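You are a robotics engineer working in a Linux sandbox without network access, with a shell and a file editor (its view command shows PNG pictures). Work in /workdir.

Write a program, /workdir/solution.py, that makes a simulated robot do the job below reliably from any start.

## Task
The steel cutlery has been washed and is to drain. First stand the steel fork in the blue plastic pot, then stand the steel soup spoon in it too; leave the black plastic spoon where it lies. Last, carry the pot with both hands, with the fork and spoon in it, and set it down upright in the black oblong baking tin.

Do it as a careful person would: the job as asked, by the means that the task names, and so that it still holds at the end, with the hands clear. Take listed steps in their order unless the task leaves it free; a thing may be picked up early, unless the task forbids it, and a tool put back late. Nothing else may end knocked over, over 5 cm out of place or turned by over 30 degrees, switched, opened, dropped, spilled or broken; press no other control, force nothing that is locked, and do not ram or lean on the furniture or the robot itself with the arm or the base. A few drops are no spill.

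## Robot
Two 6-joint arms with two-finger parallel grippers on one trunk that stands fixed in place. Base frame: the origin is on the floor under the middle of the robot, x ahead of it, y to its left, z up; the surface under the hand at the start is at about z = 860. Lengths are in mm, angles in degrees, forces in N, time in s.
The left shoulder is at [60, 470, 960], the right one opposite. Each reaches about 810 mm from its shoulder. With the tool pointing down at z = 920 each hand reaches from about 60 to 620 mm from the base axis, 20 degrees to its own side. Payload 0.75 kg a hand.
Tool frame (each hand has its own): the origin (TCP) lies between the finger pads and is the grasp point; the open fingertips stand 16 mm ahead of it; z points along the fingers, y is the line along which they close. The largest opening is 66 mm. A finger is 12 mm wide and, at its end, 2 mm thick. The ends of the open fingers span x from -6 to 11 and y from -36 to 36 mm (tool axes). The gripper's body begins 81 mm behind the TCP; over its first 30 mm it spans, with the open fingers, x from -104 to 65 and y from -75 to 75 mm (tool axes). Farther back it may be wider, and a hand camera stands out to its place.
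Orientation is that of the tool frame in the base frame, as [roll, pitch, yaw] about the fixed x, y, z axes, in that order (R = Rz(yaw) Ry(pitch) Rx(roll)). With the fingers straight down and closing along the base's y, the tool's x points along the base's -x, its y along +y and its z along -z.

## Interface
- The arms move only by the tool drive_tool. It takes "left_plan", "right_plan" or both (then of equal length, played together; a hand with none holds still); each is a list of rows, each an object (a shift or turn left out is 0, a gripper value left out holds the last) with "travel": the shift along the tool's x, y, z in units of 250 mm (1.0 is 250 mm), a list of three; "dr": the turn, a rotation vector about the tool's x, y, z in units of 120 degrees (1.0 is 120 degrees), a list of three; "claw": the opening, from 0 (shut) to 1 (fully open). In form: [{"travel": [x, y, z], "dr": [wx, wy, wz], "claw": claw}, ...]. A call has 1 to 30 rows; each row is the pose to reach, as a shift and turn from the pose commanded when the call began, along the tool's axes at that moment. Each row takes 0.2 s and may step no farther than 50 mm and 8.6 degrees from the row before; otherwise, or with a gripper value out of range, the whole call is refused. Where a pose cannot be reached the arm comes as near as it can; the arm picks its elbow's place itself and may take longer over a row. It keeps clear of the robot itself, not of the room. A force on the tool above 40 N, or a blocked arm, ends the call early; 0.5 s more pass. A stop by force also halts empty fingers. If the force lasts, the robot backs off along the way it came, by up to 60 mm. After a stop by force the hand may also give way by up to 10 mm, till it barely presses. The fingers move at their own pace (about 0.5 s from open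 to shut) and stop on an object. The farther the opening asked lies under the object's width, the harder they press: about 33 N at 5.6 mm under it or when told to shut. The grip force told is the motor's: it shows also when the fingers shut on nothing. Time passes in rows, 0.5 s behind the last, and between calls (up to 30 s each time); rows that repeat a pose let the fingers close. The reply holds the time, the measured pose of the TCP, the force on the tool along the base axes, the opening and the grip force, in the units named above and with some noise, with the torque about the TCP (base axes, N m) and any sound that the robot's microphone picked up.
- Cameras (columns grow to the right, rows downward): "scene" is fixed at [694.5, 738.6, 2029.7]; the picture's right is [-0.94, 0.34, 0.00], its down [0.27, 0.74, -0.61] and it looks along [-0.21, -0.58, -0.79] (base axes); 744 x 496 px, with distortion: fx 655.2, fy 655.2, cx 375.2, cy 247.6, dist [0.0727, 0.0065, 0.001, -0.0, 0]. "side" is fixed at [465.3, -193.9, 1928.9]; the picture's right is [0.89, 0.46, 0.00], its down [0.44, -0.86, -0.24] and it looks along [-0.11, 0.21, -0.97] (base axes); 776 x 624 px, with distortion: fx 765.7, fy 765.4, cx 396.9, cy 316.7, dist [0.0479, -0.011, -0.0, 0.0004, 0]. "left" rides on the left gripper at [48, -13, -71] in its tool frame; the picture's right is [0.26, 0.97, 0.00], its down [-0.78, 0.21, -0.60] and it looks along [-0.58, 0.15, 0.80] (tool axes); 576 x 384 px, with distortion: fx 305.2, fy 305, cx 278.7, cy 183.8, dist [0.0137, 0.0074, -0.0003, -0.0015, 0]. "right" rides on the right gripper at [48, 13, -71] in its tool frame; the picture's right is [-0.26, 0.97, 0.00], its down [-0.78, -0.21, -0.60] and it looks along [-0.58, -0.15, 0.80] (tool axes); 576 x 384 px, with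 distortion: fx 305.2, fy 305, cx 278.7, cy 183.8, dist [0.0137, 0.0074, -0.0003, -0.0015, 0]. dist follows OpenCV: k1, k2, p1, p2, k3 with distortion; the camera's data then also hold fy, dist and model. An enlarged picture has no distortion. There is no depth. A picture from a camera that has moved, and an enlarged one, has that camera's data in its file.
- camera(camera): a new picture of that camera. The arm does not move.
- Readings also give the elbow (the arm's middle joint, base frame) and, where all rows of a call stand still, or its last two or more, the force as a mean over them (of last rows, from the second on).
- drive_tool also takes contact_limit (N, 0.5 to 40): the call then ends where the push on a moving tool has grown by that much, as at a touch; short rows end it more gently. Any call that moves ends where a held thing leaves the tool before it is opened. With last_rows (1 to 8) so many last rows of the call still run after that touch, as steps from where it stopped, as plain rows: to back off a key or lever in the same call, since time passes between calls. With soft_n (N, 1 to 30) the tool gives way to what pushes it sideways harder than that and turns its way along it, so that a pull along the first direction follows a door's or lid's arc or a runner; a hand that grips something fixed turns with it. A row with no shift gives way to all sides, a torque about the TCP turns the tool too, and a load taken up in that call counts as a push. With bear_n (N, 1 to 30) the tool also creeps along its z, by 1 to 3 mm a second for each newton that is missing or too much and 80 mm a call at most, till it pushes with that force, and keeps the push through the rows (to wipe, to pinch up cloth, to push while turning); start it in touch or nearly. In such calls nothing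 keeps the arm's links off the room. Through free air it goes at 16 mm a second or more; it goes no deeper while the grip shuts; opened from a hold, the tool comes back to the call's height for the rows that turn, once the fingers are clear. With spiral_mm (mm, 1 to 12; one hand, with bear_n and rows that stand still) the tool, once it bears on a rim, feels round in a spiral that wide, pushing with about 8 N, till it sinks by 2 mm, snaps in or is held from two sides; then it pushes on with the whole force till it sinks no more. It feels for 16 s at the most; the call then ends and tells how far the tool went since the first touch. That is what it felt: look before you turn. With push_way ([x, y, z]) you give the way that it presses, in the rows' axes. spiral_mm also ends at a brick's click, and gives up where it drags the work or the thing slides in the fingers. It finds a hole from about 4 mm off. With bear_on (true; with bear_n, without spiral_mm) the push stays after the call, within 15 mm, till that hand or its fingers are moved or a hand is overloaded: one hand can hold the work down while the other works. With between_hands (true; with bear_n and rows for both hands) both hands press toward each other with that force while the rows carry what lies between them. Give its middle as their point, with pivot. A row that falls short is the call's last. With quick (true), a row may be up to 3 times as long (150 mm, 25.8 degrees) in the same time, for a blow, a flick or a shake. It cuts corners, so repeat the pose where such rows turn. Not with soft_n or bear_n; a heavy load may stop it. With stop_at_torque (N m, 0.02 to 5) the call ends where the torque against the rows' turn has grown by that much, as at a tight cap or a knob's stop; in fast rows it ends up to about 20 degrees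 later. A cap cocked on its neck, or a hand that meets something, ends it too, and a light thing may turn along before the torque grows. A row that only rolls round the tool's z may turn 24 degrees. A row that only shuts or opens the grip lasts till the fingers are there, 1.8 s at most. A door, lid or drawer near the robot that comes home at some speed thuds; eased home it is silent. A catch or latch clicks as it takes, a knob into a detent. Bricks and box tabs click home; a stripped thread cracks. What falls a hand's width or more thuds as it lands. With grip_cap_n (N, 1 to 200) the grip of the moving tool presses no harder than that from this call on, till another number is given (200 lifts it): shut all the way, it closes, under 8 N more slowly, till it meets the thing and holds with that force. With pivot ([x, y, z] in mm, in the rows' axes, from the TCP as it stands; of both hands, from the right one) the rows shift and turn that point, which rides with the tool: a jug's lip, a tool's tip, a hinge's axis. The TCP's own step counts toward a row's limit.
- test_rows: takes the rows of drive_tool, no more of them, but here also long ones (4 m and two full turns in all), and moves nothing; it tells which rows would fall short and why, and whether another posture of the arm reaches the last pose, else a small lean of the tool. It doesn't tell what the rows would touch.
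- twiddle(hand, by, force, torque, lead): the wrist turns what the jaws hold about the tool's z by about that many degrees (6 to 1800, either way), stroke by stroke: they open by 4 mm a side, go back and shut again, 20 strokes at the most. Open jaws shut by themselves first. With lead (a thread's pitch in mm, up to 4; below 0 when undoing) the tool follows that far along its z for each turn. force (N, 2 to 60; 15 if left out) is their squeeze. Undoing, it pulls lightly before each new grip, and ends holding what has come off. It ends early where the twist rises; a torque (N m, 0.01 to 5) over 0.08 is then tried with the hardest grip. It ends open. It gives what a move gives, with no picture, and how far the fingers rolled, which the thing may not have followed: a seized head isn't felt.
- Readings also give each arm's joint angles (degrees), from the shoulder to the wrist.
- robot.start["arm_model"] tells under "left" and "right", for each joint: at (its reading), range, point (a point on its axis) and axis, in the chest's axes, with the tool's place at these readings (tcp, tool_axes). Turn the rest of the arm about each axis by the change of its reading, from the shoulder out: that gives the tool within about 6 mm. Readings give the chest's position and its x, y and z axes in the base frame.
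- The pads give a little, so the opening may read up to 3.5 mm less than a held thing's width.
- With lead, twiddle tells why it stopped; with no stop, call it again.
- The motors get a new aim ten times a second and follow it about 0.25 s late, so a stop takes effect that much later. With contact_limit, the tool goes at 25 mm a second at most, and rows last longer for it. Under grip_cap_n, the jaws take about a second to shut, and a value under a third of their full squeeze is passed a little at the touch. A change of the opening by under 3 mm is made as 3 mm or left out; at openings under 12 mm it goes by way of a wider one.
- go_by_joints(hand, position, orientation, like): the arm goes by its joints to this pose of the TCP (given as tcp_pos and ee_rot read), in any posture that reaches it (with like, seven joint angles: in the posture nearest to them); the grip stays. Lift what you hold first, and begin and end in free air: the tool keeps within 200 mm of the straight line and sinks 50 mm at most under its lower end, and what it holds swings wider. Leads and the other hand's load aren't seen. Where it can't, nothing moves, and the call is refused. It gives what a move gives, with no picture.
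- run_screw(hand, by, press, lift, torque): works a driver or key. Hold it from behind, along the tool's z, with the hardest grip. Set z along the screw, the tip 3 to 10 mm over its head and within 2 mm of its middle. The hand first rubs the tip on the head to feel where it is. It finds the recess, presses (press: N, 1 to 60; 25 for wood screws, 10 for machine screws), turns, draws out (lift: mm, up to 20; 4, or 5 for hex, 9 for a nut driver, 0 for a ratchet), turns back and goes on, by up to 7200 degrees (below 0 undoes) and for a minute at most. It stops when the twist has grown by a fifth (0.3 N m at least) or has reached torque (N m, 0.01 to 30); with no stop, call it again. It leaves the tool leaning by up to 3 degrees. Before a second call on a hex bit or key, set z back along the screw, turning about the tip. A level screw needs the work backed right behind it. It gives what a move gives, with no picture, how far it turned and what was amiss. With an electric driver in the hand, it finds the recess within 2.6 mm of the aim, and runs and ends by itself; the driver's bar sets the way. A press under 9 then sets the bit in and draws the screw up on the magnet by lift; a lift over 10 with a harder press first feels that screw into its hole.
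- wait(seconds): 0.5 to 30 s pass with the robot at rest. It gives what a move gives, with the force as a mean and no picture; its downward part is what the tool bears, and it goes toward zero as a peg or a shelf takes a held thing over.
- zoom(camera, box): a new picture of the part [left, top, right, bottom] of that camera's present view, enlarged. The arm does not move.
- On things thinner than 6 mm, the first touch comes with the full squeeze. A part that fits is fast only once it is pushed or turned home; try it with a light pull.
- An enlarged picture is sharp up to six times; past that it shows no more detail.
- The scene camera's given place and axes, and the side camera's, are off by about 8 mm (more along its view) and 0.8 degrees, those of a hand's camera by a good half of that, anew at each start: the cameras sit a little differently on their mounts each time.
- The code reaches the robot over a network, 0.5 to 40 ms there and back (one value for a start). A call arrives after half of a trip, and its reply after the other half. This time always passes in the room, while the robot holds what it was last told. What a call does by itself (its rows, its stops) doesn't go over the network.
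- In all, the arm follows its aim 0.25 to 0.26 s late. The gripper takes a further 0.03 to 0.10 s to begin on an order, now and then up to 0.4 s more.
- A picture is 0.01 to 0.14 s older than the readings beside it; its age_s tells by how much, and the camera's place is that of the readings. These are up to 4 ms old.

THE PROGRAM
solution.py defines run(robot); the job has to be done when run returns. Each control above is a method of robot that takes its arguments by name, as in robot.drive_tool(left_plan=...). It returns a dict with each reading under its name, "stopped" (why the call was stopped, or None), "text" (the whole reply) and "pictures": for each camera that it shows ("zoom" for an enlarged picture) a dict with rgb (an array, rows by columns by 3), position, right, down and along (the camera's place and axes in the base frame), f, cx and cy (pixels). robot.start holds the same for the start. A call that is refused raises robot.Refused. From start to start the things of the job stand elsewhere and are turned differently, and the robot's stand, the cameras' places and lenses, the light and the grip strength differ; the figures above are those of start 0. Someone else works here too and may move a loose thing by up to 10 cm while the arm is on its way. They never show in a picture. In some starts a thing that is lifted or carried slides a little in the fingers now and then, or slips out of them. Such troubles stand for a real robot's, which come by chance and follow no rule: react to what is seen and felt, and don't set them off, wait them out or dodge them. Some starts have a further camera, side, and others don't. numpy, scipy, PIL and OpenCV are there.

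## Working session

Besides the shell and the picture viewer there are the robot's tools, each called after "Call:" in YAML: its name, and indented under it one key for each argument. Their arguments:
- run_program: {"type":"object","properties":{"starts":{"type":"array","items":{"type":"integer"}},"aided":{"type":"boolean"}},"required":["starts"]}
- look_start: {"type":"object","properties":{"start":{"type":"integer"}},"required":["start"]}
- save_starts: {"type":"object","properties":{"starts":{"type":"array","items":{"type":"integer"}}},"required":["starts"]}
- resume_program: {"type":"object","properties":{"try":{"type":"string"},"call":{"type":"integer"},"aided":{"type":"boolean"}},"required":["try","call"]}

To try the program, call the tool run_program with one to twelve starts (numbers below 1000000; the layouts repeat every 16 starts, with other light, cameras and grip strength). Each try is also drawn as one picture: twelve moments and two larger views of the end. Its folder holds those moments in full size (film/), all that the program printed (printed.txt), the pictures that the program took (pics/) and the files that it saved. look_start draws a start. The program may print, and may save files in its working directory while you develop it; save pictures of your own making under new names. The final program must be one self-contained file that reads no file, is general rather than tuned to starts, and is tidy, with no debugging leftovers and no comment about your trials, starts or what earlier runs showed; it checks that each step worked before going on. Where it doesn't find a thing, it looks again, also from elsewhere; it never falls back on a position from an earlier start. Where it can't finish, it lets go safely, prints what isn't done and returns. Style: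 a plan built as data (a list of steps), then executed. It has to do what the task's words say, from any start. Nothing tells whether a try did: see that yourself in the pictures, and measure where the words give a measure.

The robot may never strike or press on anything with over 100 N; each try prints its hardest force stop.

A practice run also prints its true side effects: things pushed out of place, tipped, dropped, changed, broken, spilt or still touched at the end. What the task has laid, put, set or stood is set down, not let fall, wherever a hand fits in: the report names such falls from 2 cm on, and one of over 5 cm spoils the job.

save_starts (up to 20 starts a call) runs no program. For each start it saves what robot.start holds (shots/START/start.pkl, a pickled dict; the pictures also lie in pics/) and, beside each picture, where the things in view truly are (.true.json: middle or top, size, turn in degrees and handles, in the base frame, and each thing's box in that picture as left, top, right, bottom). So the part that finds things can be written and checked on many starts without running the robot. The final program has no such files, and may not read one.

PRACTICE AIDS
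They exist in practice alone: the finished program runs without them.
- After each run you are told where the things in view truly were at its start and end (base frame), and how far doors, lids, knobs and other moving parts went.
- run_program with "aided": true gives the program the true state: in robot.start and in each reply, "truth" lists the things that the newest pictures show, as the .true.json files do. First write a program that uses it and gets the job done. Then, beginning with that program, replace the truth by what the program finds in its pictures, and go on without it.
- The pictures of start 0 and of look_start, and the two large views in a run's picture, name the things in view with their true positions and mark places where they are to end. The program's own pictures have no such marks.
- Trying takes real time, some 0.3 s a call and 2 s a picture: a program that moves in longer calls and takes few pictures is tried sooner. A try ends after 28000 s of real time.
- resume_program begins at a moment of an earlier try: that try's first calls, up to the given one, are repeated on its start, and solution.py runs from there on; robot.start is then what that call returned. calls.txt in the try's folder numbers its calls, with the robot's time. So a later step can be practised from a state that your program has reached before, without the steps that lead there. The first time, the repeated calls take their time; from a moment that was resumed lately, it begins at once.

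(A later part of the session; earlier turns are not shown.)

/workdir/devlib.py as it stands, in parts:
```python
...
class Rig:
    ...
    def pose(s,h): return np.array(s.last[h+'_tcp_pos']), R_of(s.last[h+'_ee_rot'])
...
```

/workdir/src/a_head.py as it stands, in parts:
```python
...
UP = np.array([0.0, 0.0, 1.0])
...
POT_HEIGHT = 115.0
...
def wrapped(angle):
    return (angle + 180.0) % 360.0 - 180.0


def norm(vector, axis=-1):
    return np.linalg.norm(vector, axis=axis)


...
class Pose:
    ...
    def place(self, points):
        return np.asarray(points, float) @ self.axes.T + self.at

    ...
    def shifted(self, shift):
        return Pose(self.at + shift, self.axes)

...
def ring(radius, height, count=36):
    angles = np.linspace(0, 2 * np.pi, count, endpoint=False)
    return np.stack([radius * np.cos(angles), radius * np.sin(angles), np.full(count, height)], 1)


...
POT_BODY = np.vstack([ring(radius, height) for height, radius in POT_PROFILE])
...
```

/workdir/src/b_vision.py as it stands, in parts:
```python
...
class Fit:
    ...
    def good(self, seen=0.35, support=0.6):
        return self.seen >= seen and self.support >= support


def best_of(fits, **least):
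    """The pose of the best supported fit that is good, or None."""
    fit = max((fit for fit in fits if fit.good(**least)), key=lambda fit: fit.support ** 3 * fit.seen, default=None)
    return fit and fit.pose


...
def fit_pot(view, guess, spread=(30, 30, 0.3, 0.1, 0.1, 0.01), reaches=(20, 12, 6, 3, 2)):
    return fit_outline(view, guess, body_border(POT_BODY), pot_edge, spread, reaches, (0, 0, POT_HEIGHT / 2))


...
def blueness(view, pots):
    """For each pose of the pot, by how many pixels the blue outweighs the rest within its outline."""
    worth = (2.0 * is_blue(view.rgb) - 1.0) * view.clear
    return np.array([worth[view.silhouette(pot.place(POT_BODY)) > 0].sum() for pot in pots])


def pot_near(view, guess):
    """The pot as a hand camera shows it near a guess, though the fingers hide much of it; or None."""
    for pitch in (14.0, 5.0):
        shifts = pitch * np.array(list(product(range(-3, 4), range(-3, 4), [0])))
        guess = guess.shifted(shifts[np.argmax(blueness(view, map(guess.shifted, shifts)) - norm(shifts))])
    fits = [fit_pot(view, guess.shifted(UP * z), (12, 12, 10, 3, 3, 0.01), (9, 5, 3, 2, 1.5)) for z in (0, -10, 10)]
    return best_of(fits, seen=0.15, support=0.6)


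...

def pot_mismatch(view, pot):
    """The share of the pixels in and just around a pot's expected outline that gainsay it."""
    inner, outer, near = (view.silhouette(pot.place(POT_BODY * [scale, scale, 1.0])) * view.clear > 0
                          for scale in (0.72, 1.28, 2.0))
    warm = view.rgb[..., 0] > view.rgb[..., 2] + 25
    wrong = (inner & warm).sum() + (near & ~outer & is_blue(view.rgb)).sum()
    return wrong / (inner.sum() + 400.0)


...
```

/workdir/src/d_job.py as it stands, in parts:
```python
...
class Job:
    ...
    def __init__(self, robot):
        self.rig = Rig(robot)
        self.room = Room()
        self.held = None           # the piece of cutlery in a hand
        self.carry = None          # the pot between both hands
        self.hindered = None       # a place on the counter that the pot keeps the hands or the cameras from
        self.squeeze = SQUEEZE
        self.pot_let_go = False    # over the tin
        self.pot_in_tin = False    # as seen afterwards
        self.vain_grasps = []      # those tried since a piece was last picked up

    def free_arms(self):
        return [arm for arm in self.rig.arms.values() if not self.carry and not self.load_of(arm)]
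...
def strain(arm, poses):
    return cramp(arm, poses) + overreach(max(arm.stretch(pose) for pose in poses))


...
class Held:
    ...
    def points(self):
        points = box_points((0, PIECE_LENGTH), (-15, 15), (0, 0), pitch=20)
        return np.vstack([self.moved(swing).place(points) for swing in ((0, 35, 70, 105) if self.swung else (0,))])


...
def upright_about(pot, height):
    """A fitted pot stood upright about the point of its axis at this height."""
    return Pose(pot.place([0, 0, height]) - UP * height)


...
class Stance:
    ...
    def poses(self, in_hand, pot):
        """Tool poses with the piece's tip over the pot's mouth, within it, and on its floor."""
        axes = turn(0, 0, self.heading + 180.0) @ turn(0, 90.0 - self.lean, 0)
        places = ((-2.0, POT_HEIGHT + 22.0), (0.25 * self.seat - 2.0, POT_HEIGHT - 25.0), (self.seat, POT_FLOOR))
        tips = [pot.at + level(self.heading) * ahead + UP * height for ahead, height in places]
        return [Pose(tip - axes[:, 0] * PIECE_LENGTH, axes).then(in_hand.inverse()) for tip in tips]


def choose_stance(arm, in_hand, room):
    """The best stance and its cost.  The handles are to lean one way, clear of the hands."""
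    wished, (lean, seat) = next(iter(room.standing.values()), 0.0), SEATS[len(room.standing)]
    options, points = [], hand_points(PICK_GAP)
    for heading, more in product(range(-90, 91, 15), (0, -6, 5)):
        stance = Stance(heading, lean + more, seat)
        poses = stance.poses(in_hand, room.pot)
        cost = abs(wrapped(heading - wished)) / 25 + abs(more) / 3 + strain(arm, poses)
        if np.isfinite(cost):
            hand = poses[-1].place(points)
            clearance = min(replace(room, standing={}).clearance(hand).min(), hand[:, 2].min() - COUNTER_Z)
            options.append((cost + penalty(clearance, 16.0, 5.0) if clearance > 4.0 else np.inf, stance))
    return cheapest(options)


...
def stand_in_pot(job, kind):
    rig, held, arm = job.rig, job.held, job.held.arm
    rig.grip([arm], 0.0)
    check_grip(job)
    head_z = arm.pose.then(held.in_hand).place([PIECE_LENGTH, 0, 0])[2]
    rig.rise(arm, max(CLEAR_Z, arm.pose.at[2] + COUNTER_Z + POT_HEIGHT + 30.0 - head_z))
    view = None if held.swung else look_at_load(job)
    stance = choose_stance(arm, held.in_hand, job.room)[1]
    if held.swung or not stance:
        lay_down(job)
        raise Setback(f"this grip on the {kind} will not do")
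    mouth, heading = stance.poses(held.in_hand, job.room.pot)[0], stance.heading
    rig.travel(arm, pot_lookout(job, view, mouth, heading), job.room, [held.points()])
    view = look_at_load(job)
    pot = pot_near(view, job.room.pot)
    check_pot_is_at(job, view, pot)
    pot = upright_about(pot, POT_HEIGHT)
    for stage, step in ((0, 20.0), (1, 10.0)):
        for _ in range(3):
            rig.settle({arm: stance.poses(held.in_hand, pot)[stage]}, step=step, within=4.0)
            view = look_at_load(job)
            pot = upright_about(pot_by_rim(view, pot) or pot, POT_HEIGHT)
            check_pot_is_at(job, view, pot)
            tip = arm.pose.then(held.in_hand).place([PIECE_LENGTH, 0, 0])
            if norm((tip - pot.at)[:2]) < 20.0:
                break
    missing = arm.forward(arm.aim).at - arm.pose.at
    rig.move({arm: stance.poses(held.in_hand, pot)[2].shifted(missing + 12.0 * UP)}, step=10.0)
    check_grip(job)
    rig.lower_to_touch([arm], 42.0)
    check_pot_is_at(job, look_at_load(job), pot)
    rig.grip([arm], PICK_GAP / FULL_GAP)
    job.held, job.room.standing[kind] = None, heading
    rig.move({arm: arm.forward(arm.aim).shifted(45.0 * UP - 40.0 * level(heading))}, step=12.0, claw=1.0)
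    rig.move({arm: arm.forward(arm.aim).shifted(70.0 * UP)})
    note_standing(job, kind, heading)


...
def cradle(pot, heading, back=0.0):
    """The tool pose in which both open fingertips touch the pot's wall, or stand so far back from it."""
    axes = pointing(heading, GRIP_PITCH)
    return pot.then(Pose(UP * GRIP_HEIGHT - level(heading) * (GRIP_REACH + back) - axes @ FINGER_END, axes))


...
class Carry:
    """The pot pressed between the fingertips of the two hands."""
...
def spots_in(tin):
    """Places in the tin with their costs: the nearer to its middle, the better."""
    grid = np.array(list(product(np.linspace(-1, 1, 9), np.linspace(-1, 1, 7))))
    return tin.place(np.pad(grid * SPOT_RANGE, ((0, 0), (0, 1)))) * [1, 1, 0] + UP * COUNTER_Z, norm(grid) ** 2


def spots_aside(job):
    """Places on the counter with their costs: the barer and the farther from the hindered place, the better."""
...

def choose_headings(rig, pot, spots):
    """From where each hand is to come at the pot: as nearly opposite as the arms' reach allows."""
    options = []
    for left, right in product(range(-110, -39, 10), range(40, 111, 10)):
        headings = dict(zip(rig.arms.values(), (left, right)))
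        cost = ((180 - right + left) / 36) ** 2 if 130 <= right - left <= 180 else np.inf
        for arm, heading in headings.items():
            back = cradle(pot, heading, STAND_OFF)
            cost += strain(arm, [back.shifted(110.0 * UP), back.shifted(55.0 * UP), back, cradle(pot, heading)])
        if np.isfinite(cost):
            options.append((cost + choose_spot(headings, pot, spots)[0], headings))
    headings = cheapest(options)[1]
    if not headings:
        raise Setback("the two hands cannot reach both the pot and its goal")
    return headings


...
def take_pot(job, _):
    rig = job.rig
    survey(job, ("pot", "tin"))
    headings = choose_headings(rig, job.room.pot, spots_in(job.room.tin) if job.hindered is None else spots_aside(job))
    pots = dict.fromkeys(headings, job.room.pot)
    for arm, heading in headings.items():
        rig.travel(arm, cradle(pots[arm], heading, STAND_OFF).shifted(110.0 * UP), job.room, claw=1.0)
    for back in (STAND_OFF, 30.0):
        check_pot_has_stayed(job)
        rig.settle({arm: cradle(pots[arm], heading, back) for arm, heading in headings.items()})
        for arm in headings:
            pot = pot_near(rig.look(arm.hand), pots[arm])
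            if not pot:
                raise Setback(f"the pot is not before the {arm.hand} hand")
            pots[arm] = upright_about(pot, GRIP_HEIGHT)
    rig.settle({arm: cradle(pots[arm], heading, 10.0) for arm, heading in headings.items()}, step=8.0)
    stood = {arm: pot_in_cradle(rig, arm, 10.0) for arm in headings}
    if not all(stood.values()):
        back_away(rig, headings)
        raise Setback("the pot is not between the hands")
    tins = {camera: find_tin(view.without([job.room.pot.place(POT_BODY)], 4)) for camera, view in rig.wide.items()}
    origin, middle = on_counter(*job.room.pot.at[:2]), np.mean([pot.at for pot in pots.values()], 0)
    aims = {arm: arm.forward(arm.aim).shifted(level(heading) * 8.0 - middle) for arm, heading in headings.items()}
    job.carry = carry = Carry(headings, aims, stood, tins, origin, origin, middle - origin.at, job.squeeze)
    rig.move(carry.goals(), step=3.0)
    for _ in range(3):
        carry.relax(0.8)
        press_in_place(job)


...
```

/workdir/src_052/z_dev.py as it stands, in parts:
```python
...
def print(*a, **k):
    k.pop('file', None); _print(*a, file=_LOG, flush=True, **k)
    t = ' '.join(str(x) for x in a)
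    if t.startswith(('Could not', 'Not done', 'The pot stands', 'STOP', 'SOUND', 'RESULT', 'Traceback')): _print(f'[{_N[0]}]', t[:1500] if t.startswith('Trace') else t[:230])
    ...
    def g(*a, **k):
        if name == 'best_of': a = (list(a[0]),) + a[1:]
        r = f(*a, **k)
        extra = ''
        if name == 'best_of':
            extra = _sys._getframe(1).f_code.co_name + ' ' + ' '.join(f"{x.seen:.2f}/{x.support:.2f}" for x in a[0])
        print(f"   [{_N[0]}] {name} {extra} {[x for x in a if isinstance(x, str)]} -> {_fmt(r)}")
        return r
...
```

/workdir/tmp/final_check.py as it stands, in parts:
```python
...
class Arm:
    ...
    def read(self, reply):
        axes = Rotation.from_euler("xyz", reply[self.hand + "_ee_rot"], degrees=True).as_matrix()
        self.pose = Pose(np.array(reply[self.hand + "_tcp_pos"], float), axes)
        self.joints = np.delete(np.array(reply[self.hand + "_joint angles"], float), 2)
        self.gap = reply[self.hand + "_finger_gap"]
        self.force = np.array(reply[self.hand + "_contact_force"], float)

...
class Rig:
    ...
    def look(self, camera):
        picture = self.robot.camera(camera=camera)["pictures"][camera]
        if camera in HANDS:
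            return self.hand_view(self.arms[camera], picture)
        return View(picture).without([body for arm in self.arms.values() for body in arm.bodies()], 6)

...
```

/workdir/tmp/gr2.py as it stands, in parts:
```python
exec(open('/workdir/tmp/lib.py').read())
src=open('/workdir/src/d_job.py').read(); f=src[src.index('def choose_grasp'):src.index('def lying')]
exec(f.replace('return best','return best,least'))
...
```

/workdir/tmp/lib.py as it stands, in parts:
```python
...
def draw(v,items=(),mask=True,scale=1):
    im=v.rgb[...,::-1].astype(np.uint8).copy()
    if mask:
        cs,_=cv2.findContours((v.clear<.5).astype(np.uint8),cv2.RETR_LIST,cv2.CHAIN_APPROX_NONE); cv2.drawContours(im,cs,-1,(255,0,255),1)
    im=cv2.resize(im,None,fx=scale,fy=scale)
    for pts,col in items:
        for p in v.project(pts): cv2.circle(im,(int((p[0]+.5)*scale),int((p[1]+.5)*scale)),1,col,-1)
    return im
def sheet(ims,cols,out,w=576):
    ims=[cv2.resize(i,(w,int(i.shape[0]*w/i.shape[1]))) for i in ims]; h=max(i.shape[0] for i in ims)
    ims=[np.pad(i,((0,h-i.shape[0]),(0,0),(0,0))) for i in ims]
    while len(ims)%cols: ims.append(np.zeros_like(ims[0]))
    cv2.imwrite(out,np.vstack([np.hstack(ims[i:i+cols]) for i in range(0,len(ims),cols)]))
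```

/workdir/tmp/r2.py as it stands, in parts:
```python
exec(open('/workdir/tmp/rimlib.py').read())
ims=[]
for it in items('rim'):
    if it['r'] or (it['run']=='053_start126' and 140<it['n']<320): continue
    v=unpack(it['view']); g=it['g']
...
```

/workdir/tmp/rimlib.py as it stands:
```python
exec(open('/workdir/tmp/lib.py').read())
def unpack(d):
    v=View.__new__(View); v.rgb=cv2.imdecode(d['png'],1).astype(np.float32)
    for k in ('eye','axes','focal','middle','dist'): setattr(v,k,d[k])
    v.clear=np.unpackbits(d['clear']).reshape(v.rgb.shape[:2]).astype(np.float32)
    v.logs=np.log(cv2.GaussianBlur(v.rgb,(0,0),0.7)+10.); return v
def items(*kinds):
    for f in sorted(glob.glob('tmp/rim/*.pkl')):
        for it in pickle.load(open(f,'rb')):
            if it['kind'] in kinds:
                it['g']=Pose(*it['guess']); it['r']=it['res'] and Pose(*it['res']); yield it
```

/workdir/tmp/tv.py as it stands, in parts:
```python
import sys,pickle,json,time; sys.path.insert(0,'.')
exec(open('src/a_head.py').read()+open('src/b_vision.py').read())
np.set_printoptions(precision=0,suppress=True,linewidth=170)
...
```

View /workdir/tmp/a.png

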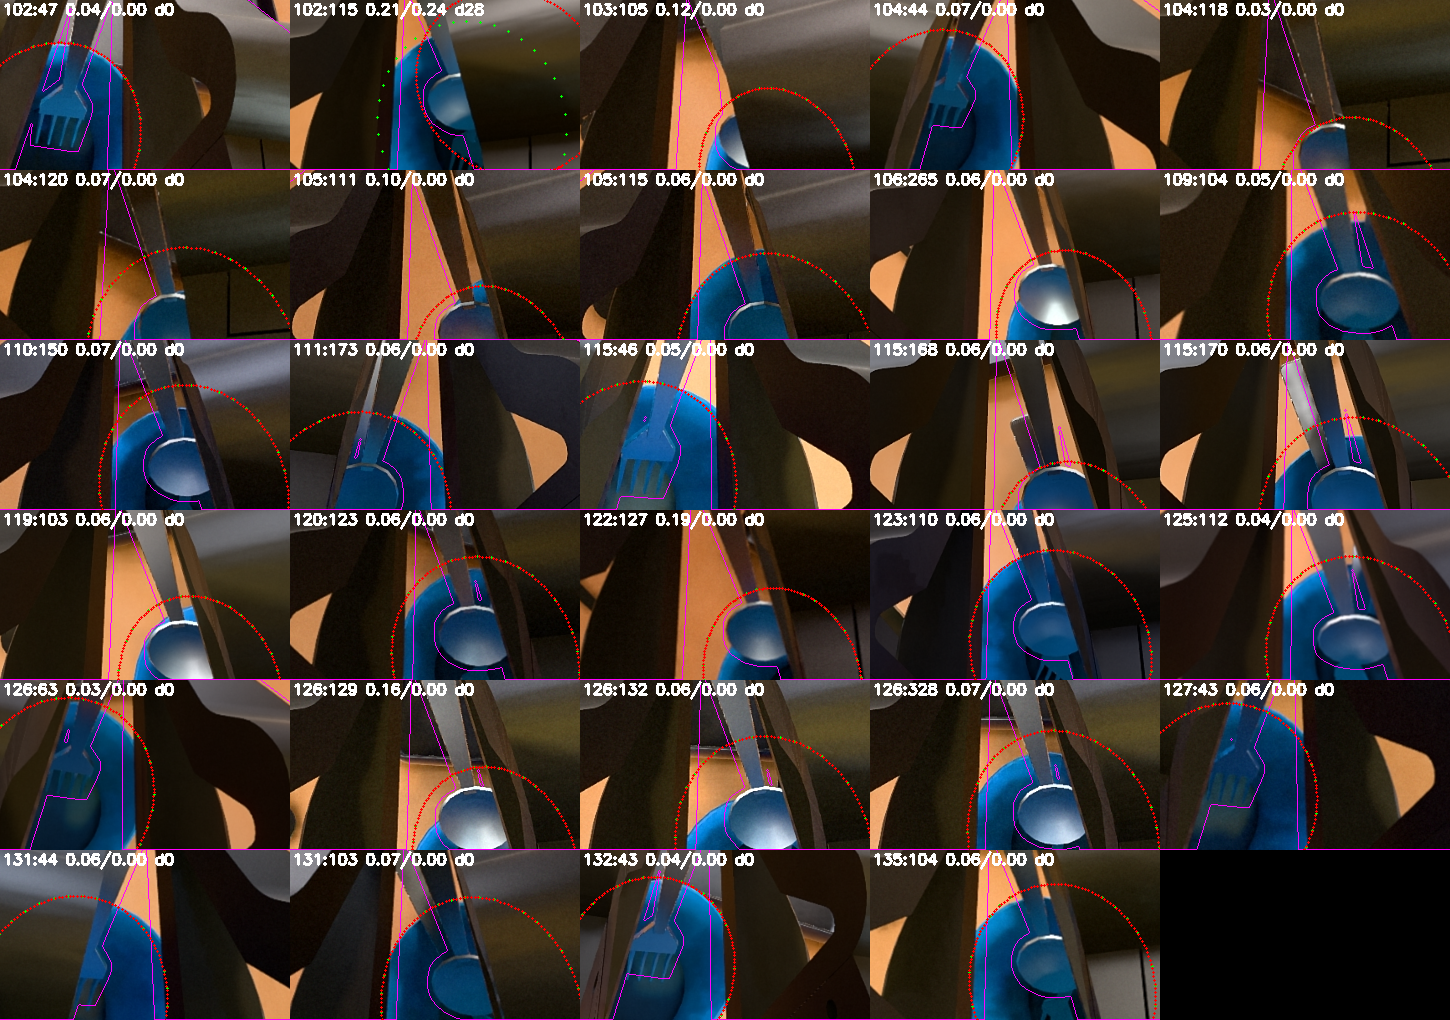

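```bash
cd /workdir && cat > tmp/r3.py <<'E'
exec(open('/workdir/tmp/rimlib.py').read())
def bluest_near(view,guess,pitches,k):
    best=np.zeros(3)
    for pitch in pitches:
        shifts=best+pitch*np.array(list(product(range(-3,4),range(-3,4),[0])))
        best=shifts[np.argmax(blueness(view,map(guess.shifted,shifts))-k*norm(shifts)**2)]
    return guess.shifted(best)
ims=[]; D={k:[] for k in (0.15,0.5,1.5)}
for it in items('rim'):
    if (it['run']=='053_start126' and 140<it['n']<320): continue
    v=unpack(it['view']); g=it['g']
    P={k:bluest_near(v,g,(9,2.5),k) for k in D}
    if it['r']:
        for k in D: D[k].append(norm((P[k].at-upright_about(it['r'],POT_HEIGHT).at)[:2]))
        if D[0.5][-1]<7: continue
    p=P[0.5]
    im=draw(v,[(g.place(POT_BODY[-36:]),(0,255,0)),(p.place(ring(47.5,115,120)),(0,0,255))]+([(it['r'].place(ring(47.5,115,60)),(0,255,255))] if it['r'] else []))[214:,150:440].copy()
    cv2.putText(im,f"{it['run'][-3:]}:{it['n']} b{blueness(v,[p])[0]:.0f} d{norm(p.at-g.at):.0f} m{pot_mismatch(v,p):.2f}",(2,14),0,.5,(255,255,255),2)
    ims.append(im)
for k in D: print(k,len(D[k]),np.percentile(D[k],[50,75,90,100]))
print(len(ims)); sheet(ims[:48],6,'tmp/a.png',250)
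E
time python3 tmp/r3.py
```

```text
0.15 123 [ 1.3  1.9  3.1 11.3]
0.5 123 [1.2 1.7 2.3 6.5]
1.5 123 [ 1.2  1.9  3.5 11.5]
29
real	0m10.589s
user	0m10.462s
sys	0m0.218s
```

View /workdir/tmp/a.png

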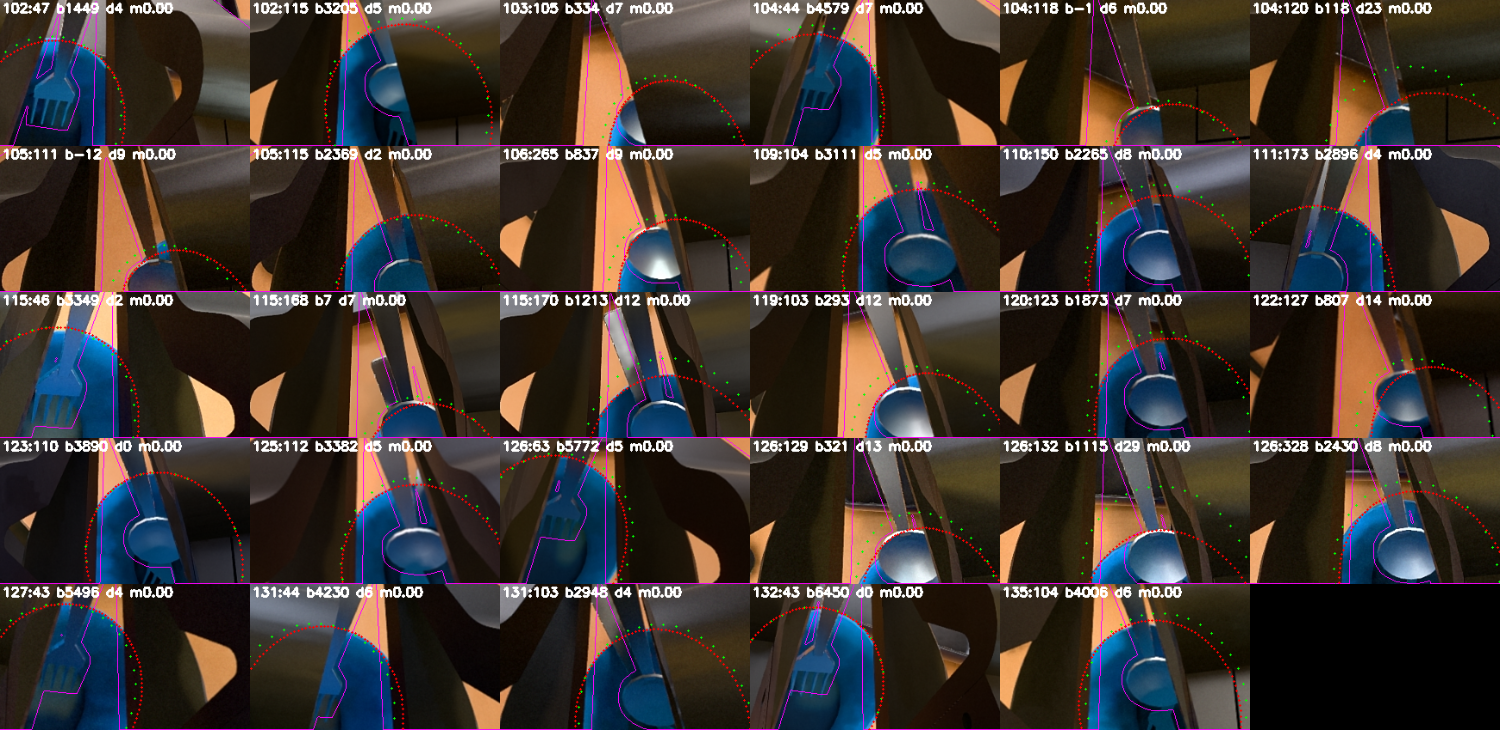

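```bash
cd /workdir && cat > tmp/r4.py <<'E'
exec(open('/workdir/tmp/rimlib.py').read())
ims=[]
for it in items('side','lookout'):
    if it['r'] and not (it['kind']=='side' and it['run'][-3:] in('104','122','123') and 15<norm(upright_about(it['r'],82).at-it['g'].at)<25): continue
    v=unpack(it['view']); guess=it['g']
    for pitch in (14.0, 5.0):
        shifts = pitch * np.array(list(product(range(-3, 4), range(-3, 4), [0])))
        guess = guess.shifted(shifts[np.argmax(blueness(v, map(guess.shifted, shifts)) - norm(shifts))])
    fits = [fit_pot(v, guess.shifted(UP * z), (12, 12, 10, 3, 3, 0.01), (9, 5, 3, 2, 1.5)) for z in (0, -10, 10)]
    print(it['run'],it['n'],guess.at-it['g'].at,[(f.pose.at-it['g'].at,round(f.pose.tilt,1),round(f.seen,2),round(f.support,2)) for f in fits])
    f=max(fits,key=lambda f:f.support)
    im=draw(v,[(guess.place(POT_BODY),(0,255,0)),(f.pose.place(f.points[f.edges>0]),(0,255,255)),(f.pose.place(f.points[f.edges==0]),(0,0,255))])[:220,100:500].copy()
    cv2.putText(im,f"{it['run'][-3:]}:{it['n']}",(2,14),0,.5,(255,255,255),2); ims.append(im)
sheet(ims,3,'tmp/a.png',480)
E
python3 tmp/r4.py
```

```text
051_start104 250 [-5. 10.  0.] [(array([-8.5, 15.7, -2.6]), 1.6, np.float64(0.45), np.float64(0.81)), (array([-8.6, 15.7, -2.7]), 1.5, np.float64(0.45), np.float64(0.79)), (array([-8.7, 15.7, -2.7]), 1.4, np.float64(0.45), np.float64(0.79))]
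052_start116 38 [-28. -52.   0.] [(array([-28.7, -49.6,  -0.7]), 0.7, np.float64(0.28), np.float64(0.24)), (array([-31. , -50.8,  -8.8]), 0.5, np.float64(0.28), np.float64(0.31)), (array([-18.9, -49.4,  10.4]), 0.6, np.float64(0.32), np.float64(0.18))]
052_start122 174 [ 5. -5.  0.] [(array([ 2.2, -1.2, 17.1]), 6.3, np.float64(0.69), np.float64(0.85)), (array([ 2.6, -2.6, 12.4]), 5.3, np.float64(0.65), np.float64(0.5)), (array([ 2.3, -1.1, 17.1]), 6.5, np.float64(0.69), np.float64(0.9))]
052_start122 180 [  0. -19.   0.] [(array([  5.2, -26.4,  -3.2]), 4.9, np.float64(0.38), np.float64(0.85)), (array([  5.1, -25.8,  -3.1]), 4.7, np.float64(0.38), np.float64(0.82)), (array([  5.7, -25.7,  -2.8]), 5.1, np.float64(0.38), np.float64(0.82))]
052_start123 156 [-9.  9.  0.] [(array([-11.9,  12.1,   1.8]), 1.3, np.float64(0.44), np.float64(0.89)), (array([-11.9,  12.2,   1.8]), 1.3, np.float64(0.44), np.float64(0.89)), (array([-11.9,  12.1,   1.8]), 1.3, np.float64(0.44), np.float64(0.89))]
053_start135 152 [-24.  27.   0.] [(array([-14.3,   9.2,  -9.6]), 8.6, np.float64(0.44), np.float64(0.57)), (array([-15.1,  17.6,  -7.6]), 8.7, np.float64(0.44), np.float64(0.54)), (array([-22.8,  18.8,  15.7]), 4.8, np.float64(0.51), np.float64(0.25))]
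053_start135 173 [-24.  47.   0.] [(array([-14.6,  36.8, -14.5]), 6.5, np.float64(0.46), np.float64(0.53)), (array([-14.4,  33.7, -14.5]), 6.9, np.float64(0.44), np.float64(0.54)), (array([-23.4,  47. ,  12.8]), 3.0, np.float64(0.54), np.float64(0.2))]
053_start135 193 [-24.  27.   0.] [(array([-13.1,   4.3, -11.1]), 7.8, np.float64(0.44), np.float64(0.55)), (array([-12.7,  -2.8, -13.1]), 7.4, np.float64(0.42), np.float64(0.56)), (array([-13.7,  15.8,  -8.2]), 8.4, np.float64(0.46), np.float64(0.55))]
```

View /workdir/tmp/a.png

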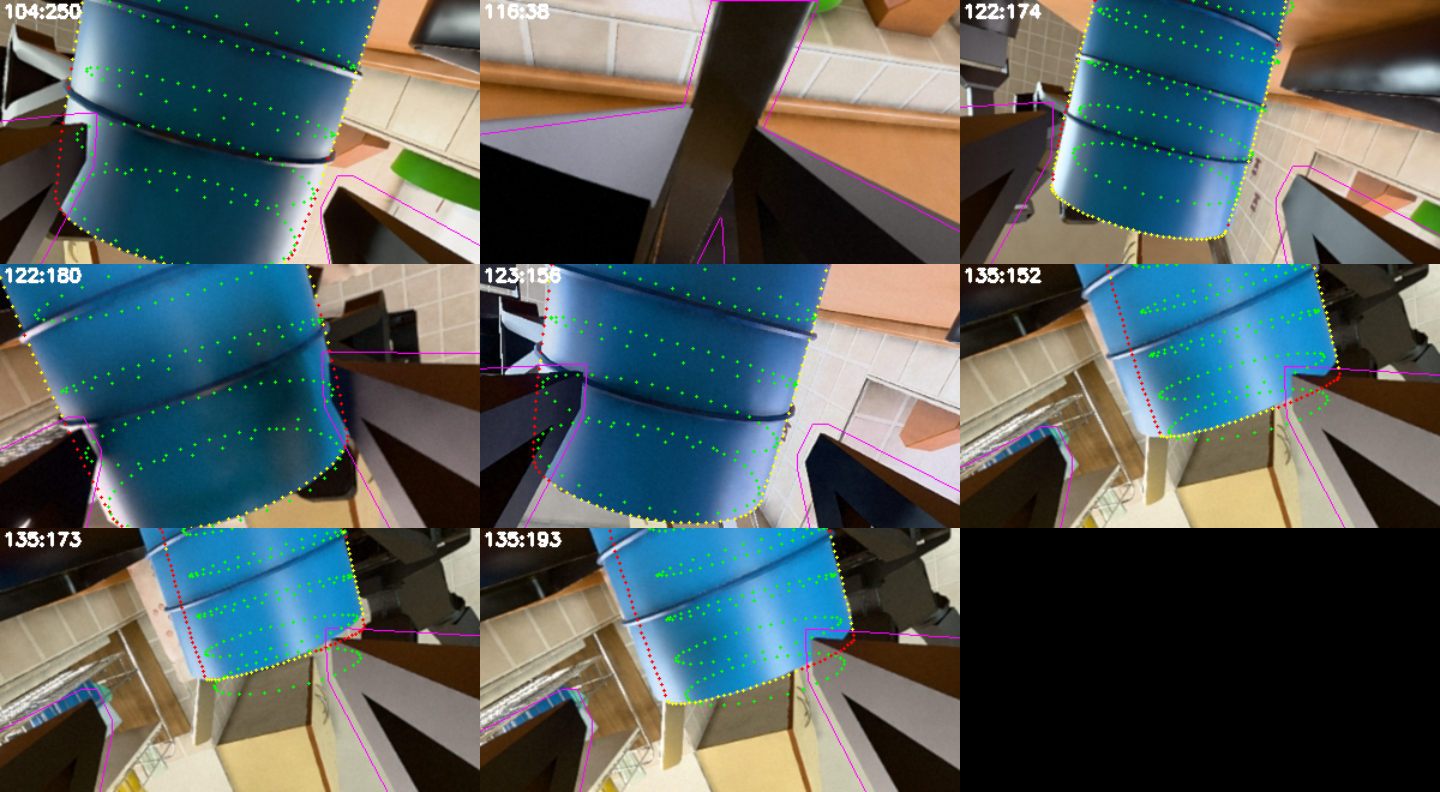

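```bash
cd /workdir && cat > tmp/r5.py <<'E'
exec(open('/workdir/tmp/rimlib.py').read())
def bluest_near(view,guess,pitches,k):
    best=np.zeros(3)
    for pitch in pitches:
        shifts=best+pitch*np.array(list(product(range(-3,4),range(-3,4),[0])))
        best=shifts[np.argmax(blueness(view,map(guess.shifted,shifts))-k*norm(shifts)**2)]
    return guess.shifted(best)
def A(v,g,zs,k):
    return [fit_pot(v,bluest_near(v,g.shifted(UP*z),(14.,5.),k),(12,12,10,3,3,0.01),(9,5,3,2,1.5)) for z in zs]
def old(v,guess):
    for pitch in (14.0, 5.0):
        shifts = pitch * np.array(list(product(range(-3, 4), range(-3, 4), [0])))
        guess = guess.shifted(shifts[np.argmax(blueness(v, map(guess.shifted, shifts)) - norm(shifts))])
    return [fit_pot(v, guess.shifted(UP * z), (12, 12, 10, 3, 3, 0.01), (9, 5, 3, 2, 1.5)) for z in (0, -10, 10)]
V={'old':old,'A':lambda v,g:A(v,g,(0,-14,14),0.03),'B':lambda v,g:A(v,g,(0,-12,12,-24,24),0.03)}
R=[]
for it in items(*sys.argv[1:]):
    if (it['run']=='053_start126' and 140<it['n']<320): continue
    v=unpack(it['view']); r={}
    for k,f in V.items():
        fit=max((x for x in f(v,it['g']) if x.good(0.15,0.6)),key=lambda x:x.support**3*x.seen,default=None)
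        r[k]=fit
    R.append(r); h=82 if it['kind']=='side' else 115
    P=[None if x is None else upright_about(x.pose,h).at-it['g'].at for x in r.values()]
    if any(p is None for p in P) != all(p is None for p in P) or (P[0] is not None and max(norm(p-P[0]) for p in P)>5):
        print(it['run'],it['n'],it['kind'],[None if x is None else f"{p.round()} {x.seen:.2f}/{x.support:.2f}" for x,p in zip(r.values(),P)])
for k in V: print(k,sum(r[k] is not None for r in R),len(R),np.percentile([r[k].support for r in R if r[k]],[0,2,10,50]).tolist())
E
export OMP_NUM_THREADS=1 OPENBLAS_NUM_THREADS=1; python3 tmp/r5.py side > tmp/m1.txt 2>&1 & python3 tmp/r5.py lookout above > tmp/m2.txt 2>&1; wait; cat tmp/m1.txt tmp/m2.txt
```

```text
051_start103 154 side ['[ 2.  1. -1.] 0.51/0.70', '[ 2.  1. -1.] 0.51/0.70', '[  2.  -8. -35.] 0.41/0.82']
051_start104 250 side ['[-10.  17.  -3.] 0.45/0.81', '[-10.  17.  -3.] 0.45/0.81', '[ -8.  12. -36.] 0.36/0.89']
051_start111 208 side ['[-21. -18.   6.] 0.51/0.88', '[-11. -36.  12.] 0.55/0.82', '[-11. -36.  12.] 0.55/0.82']
052_start114 150 side ['[ 4. -2.  5.] 0.53/0.86', '[1. 3. 1.] 0.50/0.89', '[ 4. -1.  4.] 0.53/0.82']
052_start122 175 side ['[-16.  33.  -6.] 0.45/0.74', '[-17.   9. -15.] 0.41/0.97', '[-17.   9. -15.] 0.41/0.95']
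052_start123 151 side ['[ 18. -18. -13.] 0.57/0.78', '[  7.  -0. -16.] 0.53/0.87', '[  7.  -0. -17.] 0.53/0.86']
053_start135 152 side [None, '[-20. -19. -20.] 0.39/0.90', '[-20. -19. -20.] 0.39/0.90']
053_start135 173 side [None, '[-20.  10. -23.] 0.43/0.90', '[-20.  10. -23.] 0.43/0.96']
053_start135 193 side [None, '[-20. -19. -19.] 0.40/0.86', '[-20. -19. -19.] 0.40/0.86']
old 147 150 [0.6804123711340206, 0.7146218487394959, 0.7767032967032967, 0.9024390243902439]
A 150 150 [0.6831683168316832, 0.7159219434488251, 0.8042079207920793, 0.9053221288515406]
B 150 150 [0.6804123711340206, 0.7265367965367966, 0.8138461538461539, 0.9090909090909091]
051_start100 11 above ['[ 13. -30.  -5.] 0.27/0.88', '[ 33. -38. -15.] 0.29/0.87', '[ 52. -46. -25.] 0.30/0.90']
051_start101 136 above [None, None, '[ -8.  -0. -14.] 0.15/1.00']
051_start101 175 above ['[  4. -11.  -1.] 0.33/1.00', '[ -7.   4. -14.] 0.35/1.00', '[ -5.   1. -12.] 0.34/1.00']
051_start102 11 above ['[ 3. 17. -8.] 0.18/1.00', '[  5.  18. -13.] 0.18/1.00', '[  8.  20. -22.] 0.19/1.00']
051_start106 164 above ['[-22.  23.  -9.] 0.61/1.00', '[-23.  24. -10.] 0.61/1.00', '[-23.  27. -12.] 0.61/1.00']
051_start107 115 above ['[  9.   4. -26.] 0.63/0.99', '[  7.   1. -28.] 0.64/1.00', '[  6.   0. -29.] 0.64/1.00']
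051_start109 40 lookout ['[ 6. 19.  3.] 0.29/1.00', '[ 6. 19.  3.] 0.29/1.00', '[ 11.  15. -15.] 0.32/1.00']
051_start110 9 above ['[  8. -24.  -7.] 0.31/0.98', '[  8. -29. -11.] 0.33/0.98', '[  8. -30. -13.] 0.33/0.96']
051_start111 11 above ['[-13.  15.  -6.] 0.24/0.97', '[-14.   6. -14.] 0.25/0.97', '[-16.  -3. -25.] 0.26/0.98']
051_start111 97 above ['[  1. -23.   5.] 0.28/0.93', '[ -4. -24.  12.] 0.28/0.98', '[ -3. -23.  11.] 0.28/0.98']
051_start111 134 above ['[  7. -31.  -2.] 0.29/0.81', '[  7. -31.  -2.] 0.29/0.81', '[ 20. -30. -16.] 0.31/0.82']
052_start117 36 lookout ['[17. 27. -3.] 0.31/1.00', '[17. 28.  3.] 0.31/1.00', '[17. 28.  3.] 0.31/1.00']
052_start118 12 above ['[13.  8. -8.] 0.16/1.00', '[ 15.  10. -14.] 0.17/1.00', '[ 19.  13. -25.] 0.18/1.00']
052_start122 125 lookout ['[ 2. 33.  2.] 0.44/0.93', '[ 4. 34. -1.] 0.45/0.93', '[ 7. 36. -6.] 0.46/0.93']
052_start123 9 above ['[ 36. -32.   6.] 0.31/1.00', '[ 53. -49.  -4.] 0.32/0.98', '[ 20. -17.  15.] 0.29/1.00']
052_start123 37 lookout ['[  5. -29.  -7.] 0.36/1.00', '[  5. -29. -10.] 0.37/1.00', '[  6. -30. -19.] 0.38/1.00']
053_start125 38 lookout ['[-6. 33. -4.] 0.34/1.00', '[-6. 33. -4.] 0.34/1.00', '[ -4.  29. -11.] 0.35/1.00']
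053_start126 10 above ['[ -4. -36.  -4.] 0.15/0.96', None, '[ -4. -43. -11.] 0.15/1.00']
053_start127 11 above ['[-28.  15.  -9.] 0.22/1.00', '[-29.   9. -14.] 0.23/1.00', '[-31.  -1. -24.] 0.24/1.00']
053_start127 71 above ['[-7. -7. -1.] 0.32/0.98', '[ -1.  -7. -12.] 0.34/0.98', '[  4.  -6. -19.] 0.35/0.98']
053_start128 82 above ['[ 1. -5. -9.] 0.15/1.00', '[  1.  -5. -13.] 0.16/1.00', '[  2.  -4. -22.] 0.17/1.00']
053_start130 128 lookout ['[12. -5.  1.] 0.45/1.00', '[12. -5.  1.] 0.45/1.00', '[12.  1. -7.] 0.46/1.00']
053_start131 11 above ['[17. -2.  1.] 0.31/1.00', '[17. -2.  1.] 0.31/1.00', '[13. -5. -8.] 0.32/1.00']
053_start131 67 above ['[ 23.   4. -10.] 0.16/1.00', '[ 24.   4. -15.] 0.17/0.96', '[ 24.   4. -13.] 0.16/1.00']
053_start132 10 above ['[  6. -30.  -2.] 0.33/0.85', '[  6. -30.  -2.] 0.33/0.85', '[-17. -20.  11.] 0.31/0.88']
053_start133 108 lookout ['[ 8.  6. -2.] 0.19/1.00', '[ 7.  8. -6.] 0.19/1.00', '[  6.  11. -13.] 0.19/1.00']
053_start134 11 above ['[-9.  1. -8.] 0.16/1.00', '[ -7.   3. -14.] 0.16/1.00', '[ -4.   5. -24.] 0.17/1.00']
old 150 176 [0.8085106382978723, 0.9028357089272318, 0.9582983193277311, 1.0]
A 149 176 [0.8085106382978723, 0.9058937198067634, 0.9594043022614451, 1.0]
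B 151 176 [0.82, 0.9074074074074074, 0.9594594594594594, 1.0]
```

```bash
cd /workdir && python3 - <<'E'
def sub(f,a,b):
    s=open(f).read(); assert s.count(a)==1,(f,a,s.count(a)); open(f,'w').write(s.replace(a,b))
s=open('src/b_vision.py').read()
i=s.index('def pot_near('); j=s.index('def pot_mismatch(')
s=s[:i]+'''def bluest_near(view, guess, stiffness):
    """The pot, shifted level so that its outline takes in the most blue; each square mm of shift costs some pixels."""
    best = np.zeros(3)
    for pitch in (14.0, 5.0, 2.0):
        shifts = best + pitch * np.array(list(product(range(-3, 4), range(-3, 4), [0])))
        best = shifts[np.argmax(blueness(view, map(guess.shifted, shifts)) - stiffness * norm(shifts) ** 2)]
    return guess.shifted(best)


def pot_near(view, guess, heights=()):
    """The pot as a hand camera shows it near a guess, though the fingers hide much of it; or None.
    From the side, a wrong height passes for a wrong distance, so there other heights are to be tried too."""
    nearest, *others = (bluest_near(view, guess.shifted(UP * z), 0.03) for z in (0.0, *heights))
    seeds = [nearest.shifted(UP * z) for z in (0.0, -10.0, 10.0)] + others
    fits = [fit_pot(view, seed, (12, 12, 10, 3, 3, 0.01), (9, 5, 3, 2, 1.5)) for seed in seeds]
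    return best_of(fits, seen=0.15, support=0.6)


def pot_by_rim(view, guess):
    """The pot from the bit of it that a hand sees from just over its mouth; the guess if no blue shows."""
    pot = bluest_near(view, guess, 0.5)
    return pot if blueness(view, [pot])[0] > 50.0 else guess


'''+s[j:]
open('src/b_vision.py','w').write(s)
sub('src/d_job.py','pot = upright_about(pot_by_rim(view, pot) or pot, POT_HEIGHT)','pot = pot_by_rim(view, pot)')
sub('src/d_job.py','pot = pot_near(rig.look(arm.hand), pots[arm])','pot = pot_near(rig.look(arm.hand), pots[arm], (-14.0, 14.0))')
E
cat > tmp/r6.py <<'E'
exec(open('/workdir/tmp/rimlib.py').read())
n=0;D=[]
for it in items(*sys.argv[1:]):
    if (it['run']=='053_start126' and 140<it['n']<320): continue
    v=unpack(it['view']); h=82 if it['kind']=='side' else 115
    r=pot_by_rim(v,it['g']) if it['kind']=='rim' else pot_near(v,it['g'],(-14.,14.) if it['kind']=='side' else ())
    P=[x and upright_about(x,h).at-it['g'].at for x in (it['r'],r)]
    if it['kind']=='rim' and P[0] is None:
        if r is it['g'] or pot_mismatch(v,r)>0.05: print(it['run'],it['n'],'rim',r is it['g'],pot_mismatch(v,r))
        continue
    if (P[0] is None)!=(P[1] is None) or (P[0] is not None and norm(P[0]-P[1])>5): print(it['run'],it['n'],it['kind'],P)
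E
export OMP_NUM_THREADS=1 OPENBLAS_NUM_THREADS=1; python3 tmp/r6.py side rim > tmp/m1.txt 2>&1 & python3 tmp/r6.py lookout above > tmp/m2.txt 2>&1; wait; cat tmp/m1.txt tmp/m2.txt
```

```text
051_start104 118 rim True 0.0
051_start105 111 rim True 0.0
051_start111 61 rim [array([-4.8, -2.9, -5.2]), array([-3., -3.,  0.])]
052_start114 41 rim [array([-5.6, -6.3,  4.7]), array([-5., -9.,  0.])]
052_start114 150 side [array([ 3.9, -1.6,  4.7]), array([1.2, 2.8, 1.3])]
052_start115 168 rim True 0.0
052_start117 104 rim [array([-0.7, -2.8,  6.2]), array([-2., -2.,  0.])]
052_start122 175 side [array([-15.6,  33.4,  -5.5]), array([-17.4,   9. , -14.8])]
052_start123 151 side [array([ 17.7, -18.3, -13.4]), array([  7.4,  -0.2, -16.4])]
053_start125 40 rim [array([  4.1, -11.4,   7.9]), array([  3., -14.,   0.])]
053_start126 326 rim [array([-20.4,  -5.2,  -0.2]), array([-13.,  -7.,   0.])]
053_start135 152 side [None, array([-20.5, -19.2, -19.9])]
053_start135 173 side [None, array([-20.3,  10.3, -22.6])]
053_start135 193 side [None, array([-20.4, -18.9, -19. ])]
051_start100 11 above [array([ 12.9, -30.4,  -4.9]), array([  1.4, -25.7,   0.8])]
051_start111 134 above [array([  7.2, -31.3,  -1.6]), array([  3.9, -29.1,   2. ])]
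052_start115 69 above [array([ 4.4, 10.5, -1.8]), array([ 8.5, 10.2, -4.9])]
052_start117 102 lookout [array([ 8.4, 14.3, -3.8]), array([ 9.1, 12.4,  0.8])]
053_start127 11 above [array([-27.8,  14.5,  -9. ]), array([-26.3,  22.7,  -0.9])]
053_start133 108 lookout [array([ 8.3,  6.2, -2.5]), array([9.7, 2.9, 5.8])]
053_start134 11 above [array([-9.4,  1.3, -7.6]), array([-11.2,   0.2,  -0.3])]
```

```bash
cd /workdir && python3 - <<'E'
def sub(f,a,b):
    s=open(f).read(); assert s.count(a)==1,(f,a,s.count(a)); open(f,'w').write(s.replace(a,b))
f='src/d_job.py'
sub(f,'''        self.vain_grasps = []      # those tried since a piece was last picked up
''','''        self.vain_grasps = []      # those tried since a piece was last picked up
        self.vain_headings = []    # those tried toward the pot since a hand last got to it
''')
sub(f,'def choose_stance(arm, in_hand, room):','def choose_stance(arm, in_hand, room, vain=()):')
sub(f,'cost = abs(wrapped(heading - wished)) / 25 + abs(more) / 3 + strain(arm, poses)','cost = abs(wrapped(heading - wished)) / 25 + abs(more) / 3 + vain.count(heading) + strain(arm, poses)')
sub(f,'stance = choose_stance(arm, held.in_hand, job.room)[1]','stance = choose_stance(arm, held.in_hand, job.room, job.vain_headings)[1]')
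sub(f,'''    mouth, heading = stance.poses(held.in_hand, job.room.pot)[0], stance.heading
''','''    mouth, heading = stance.poses(held.in_hand, job.room.pot)[0], stance.heading
    job.vain_headings.append(heading)
''')
sub(f,'''    job.held, job.room.standing[kind] = None, heading
''','''    job.held, job.room.standing[kind], job.vain_headings = None, heading, []
''')
sub(f,'def choose_headings(rig, pot, spots):','def choose_headings(rig, pot, spots, vain):')
sub(f,'''            cost += strain(arm, [back.shifted(110.0 * UP), back.shifted(55.0 * UP), back, cradle(pot, heading)])
''','''            cost += strain(arm, [back.shifted(110.0 * UP), back.shifted(55.0 * UP), back, cradle(pot, heading)])
            cost += vain.count(heading) / 3
''')
sub(f,'''    headings = choose_headings(rig, job.room.pot, spots_in(job.room.tin) if job.hindered is None else spots_aside(job))
''','''    spots = spots_in(job.room.tin) if job.hindered is None else spots_aside(job)
    headings = choose_headings(rig, job.room.pot, spots, job.vain_headings)
    job.vain_headings += headings.values()
''')
sub(f,'''    job.carry = carry = Carry(headings, aims, stood, tins, origin, origin, middle - origin.at, job.squeeze)
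''','''    job.carry = carry = Carry(headings, aims, stood, tins, origin, origin, middle - origin.at, job.squeeze)
    job.vain_headings.clear()
''')
E
./build.sh && awk 'length>120' src/[a-d]_*.py
```

```text
1922 solution.py
```

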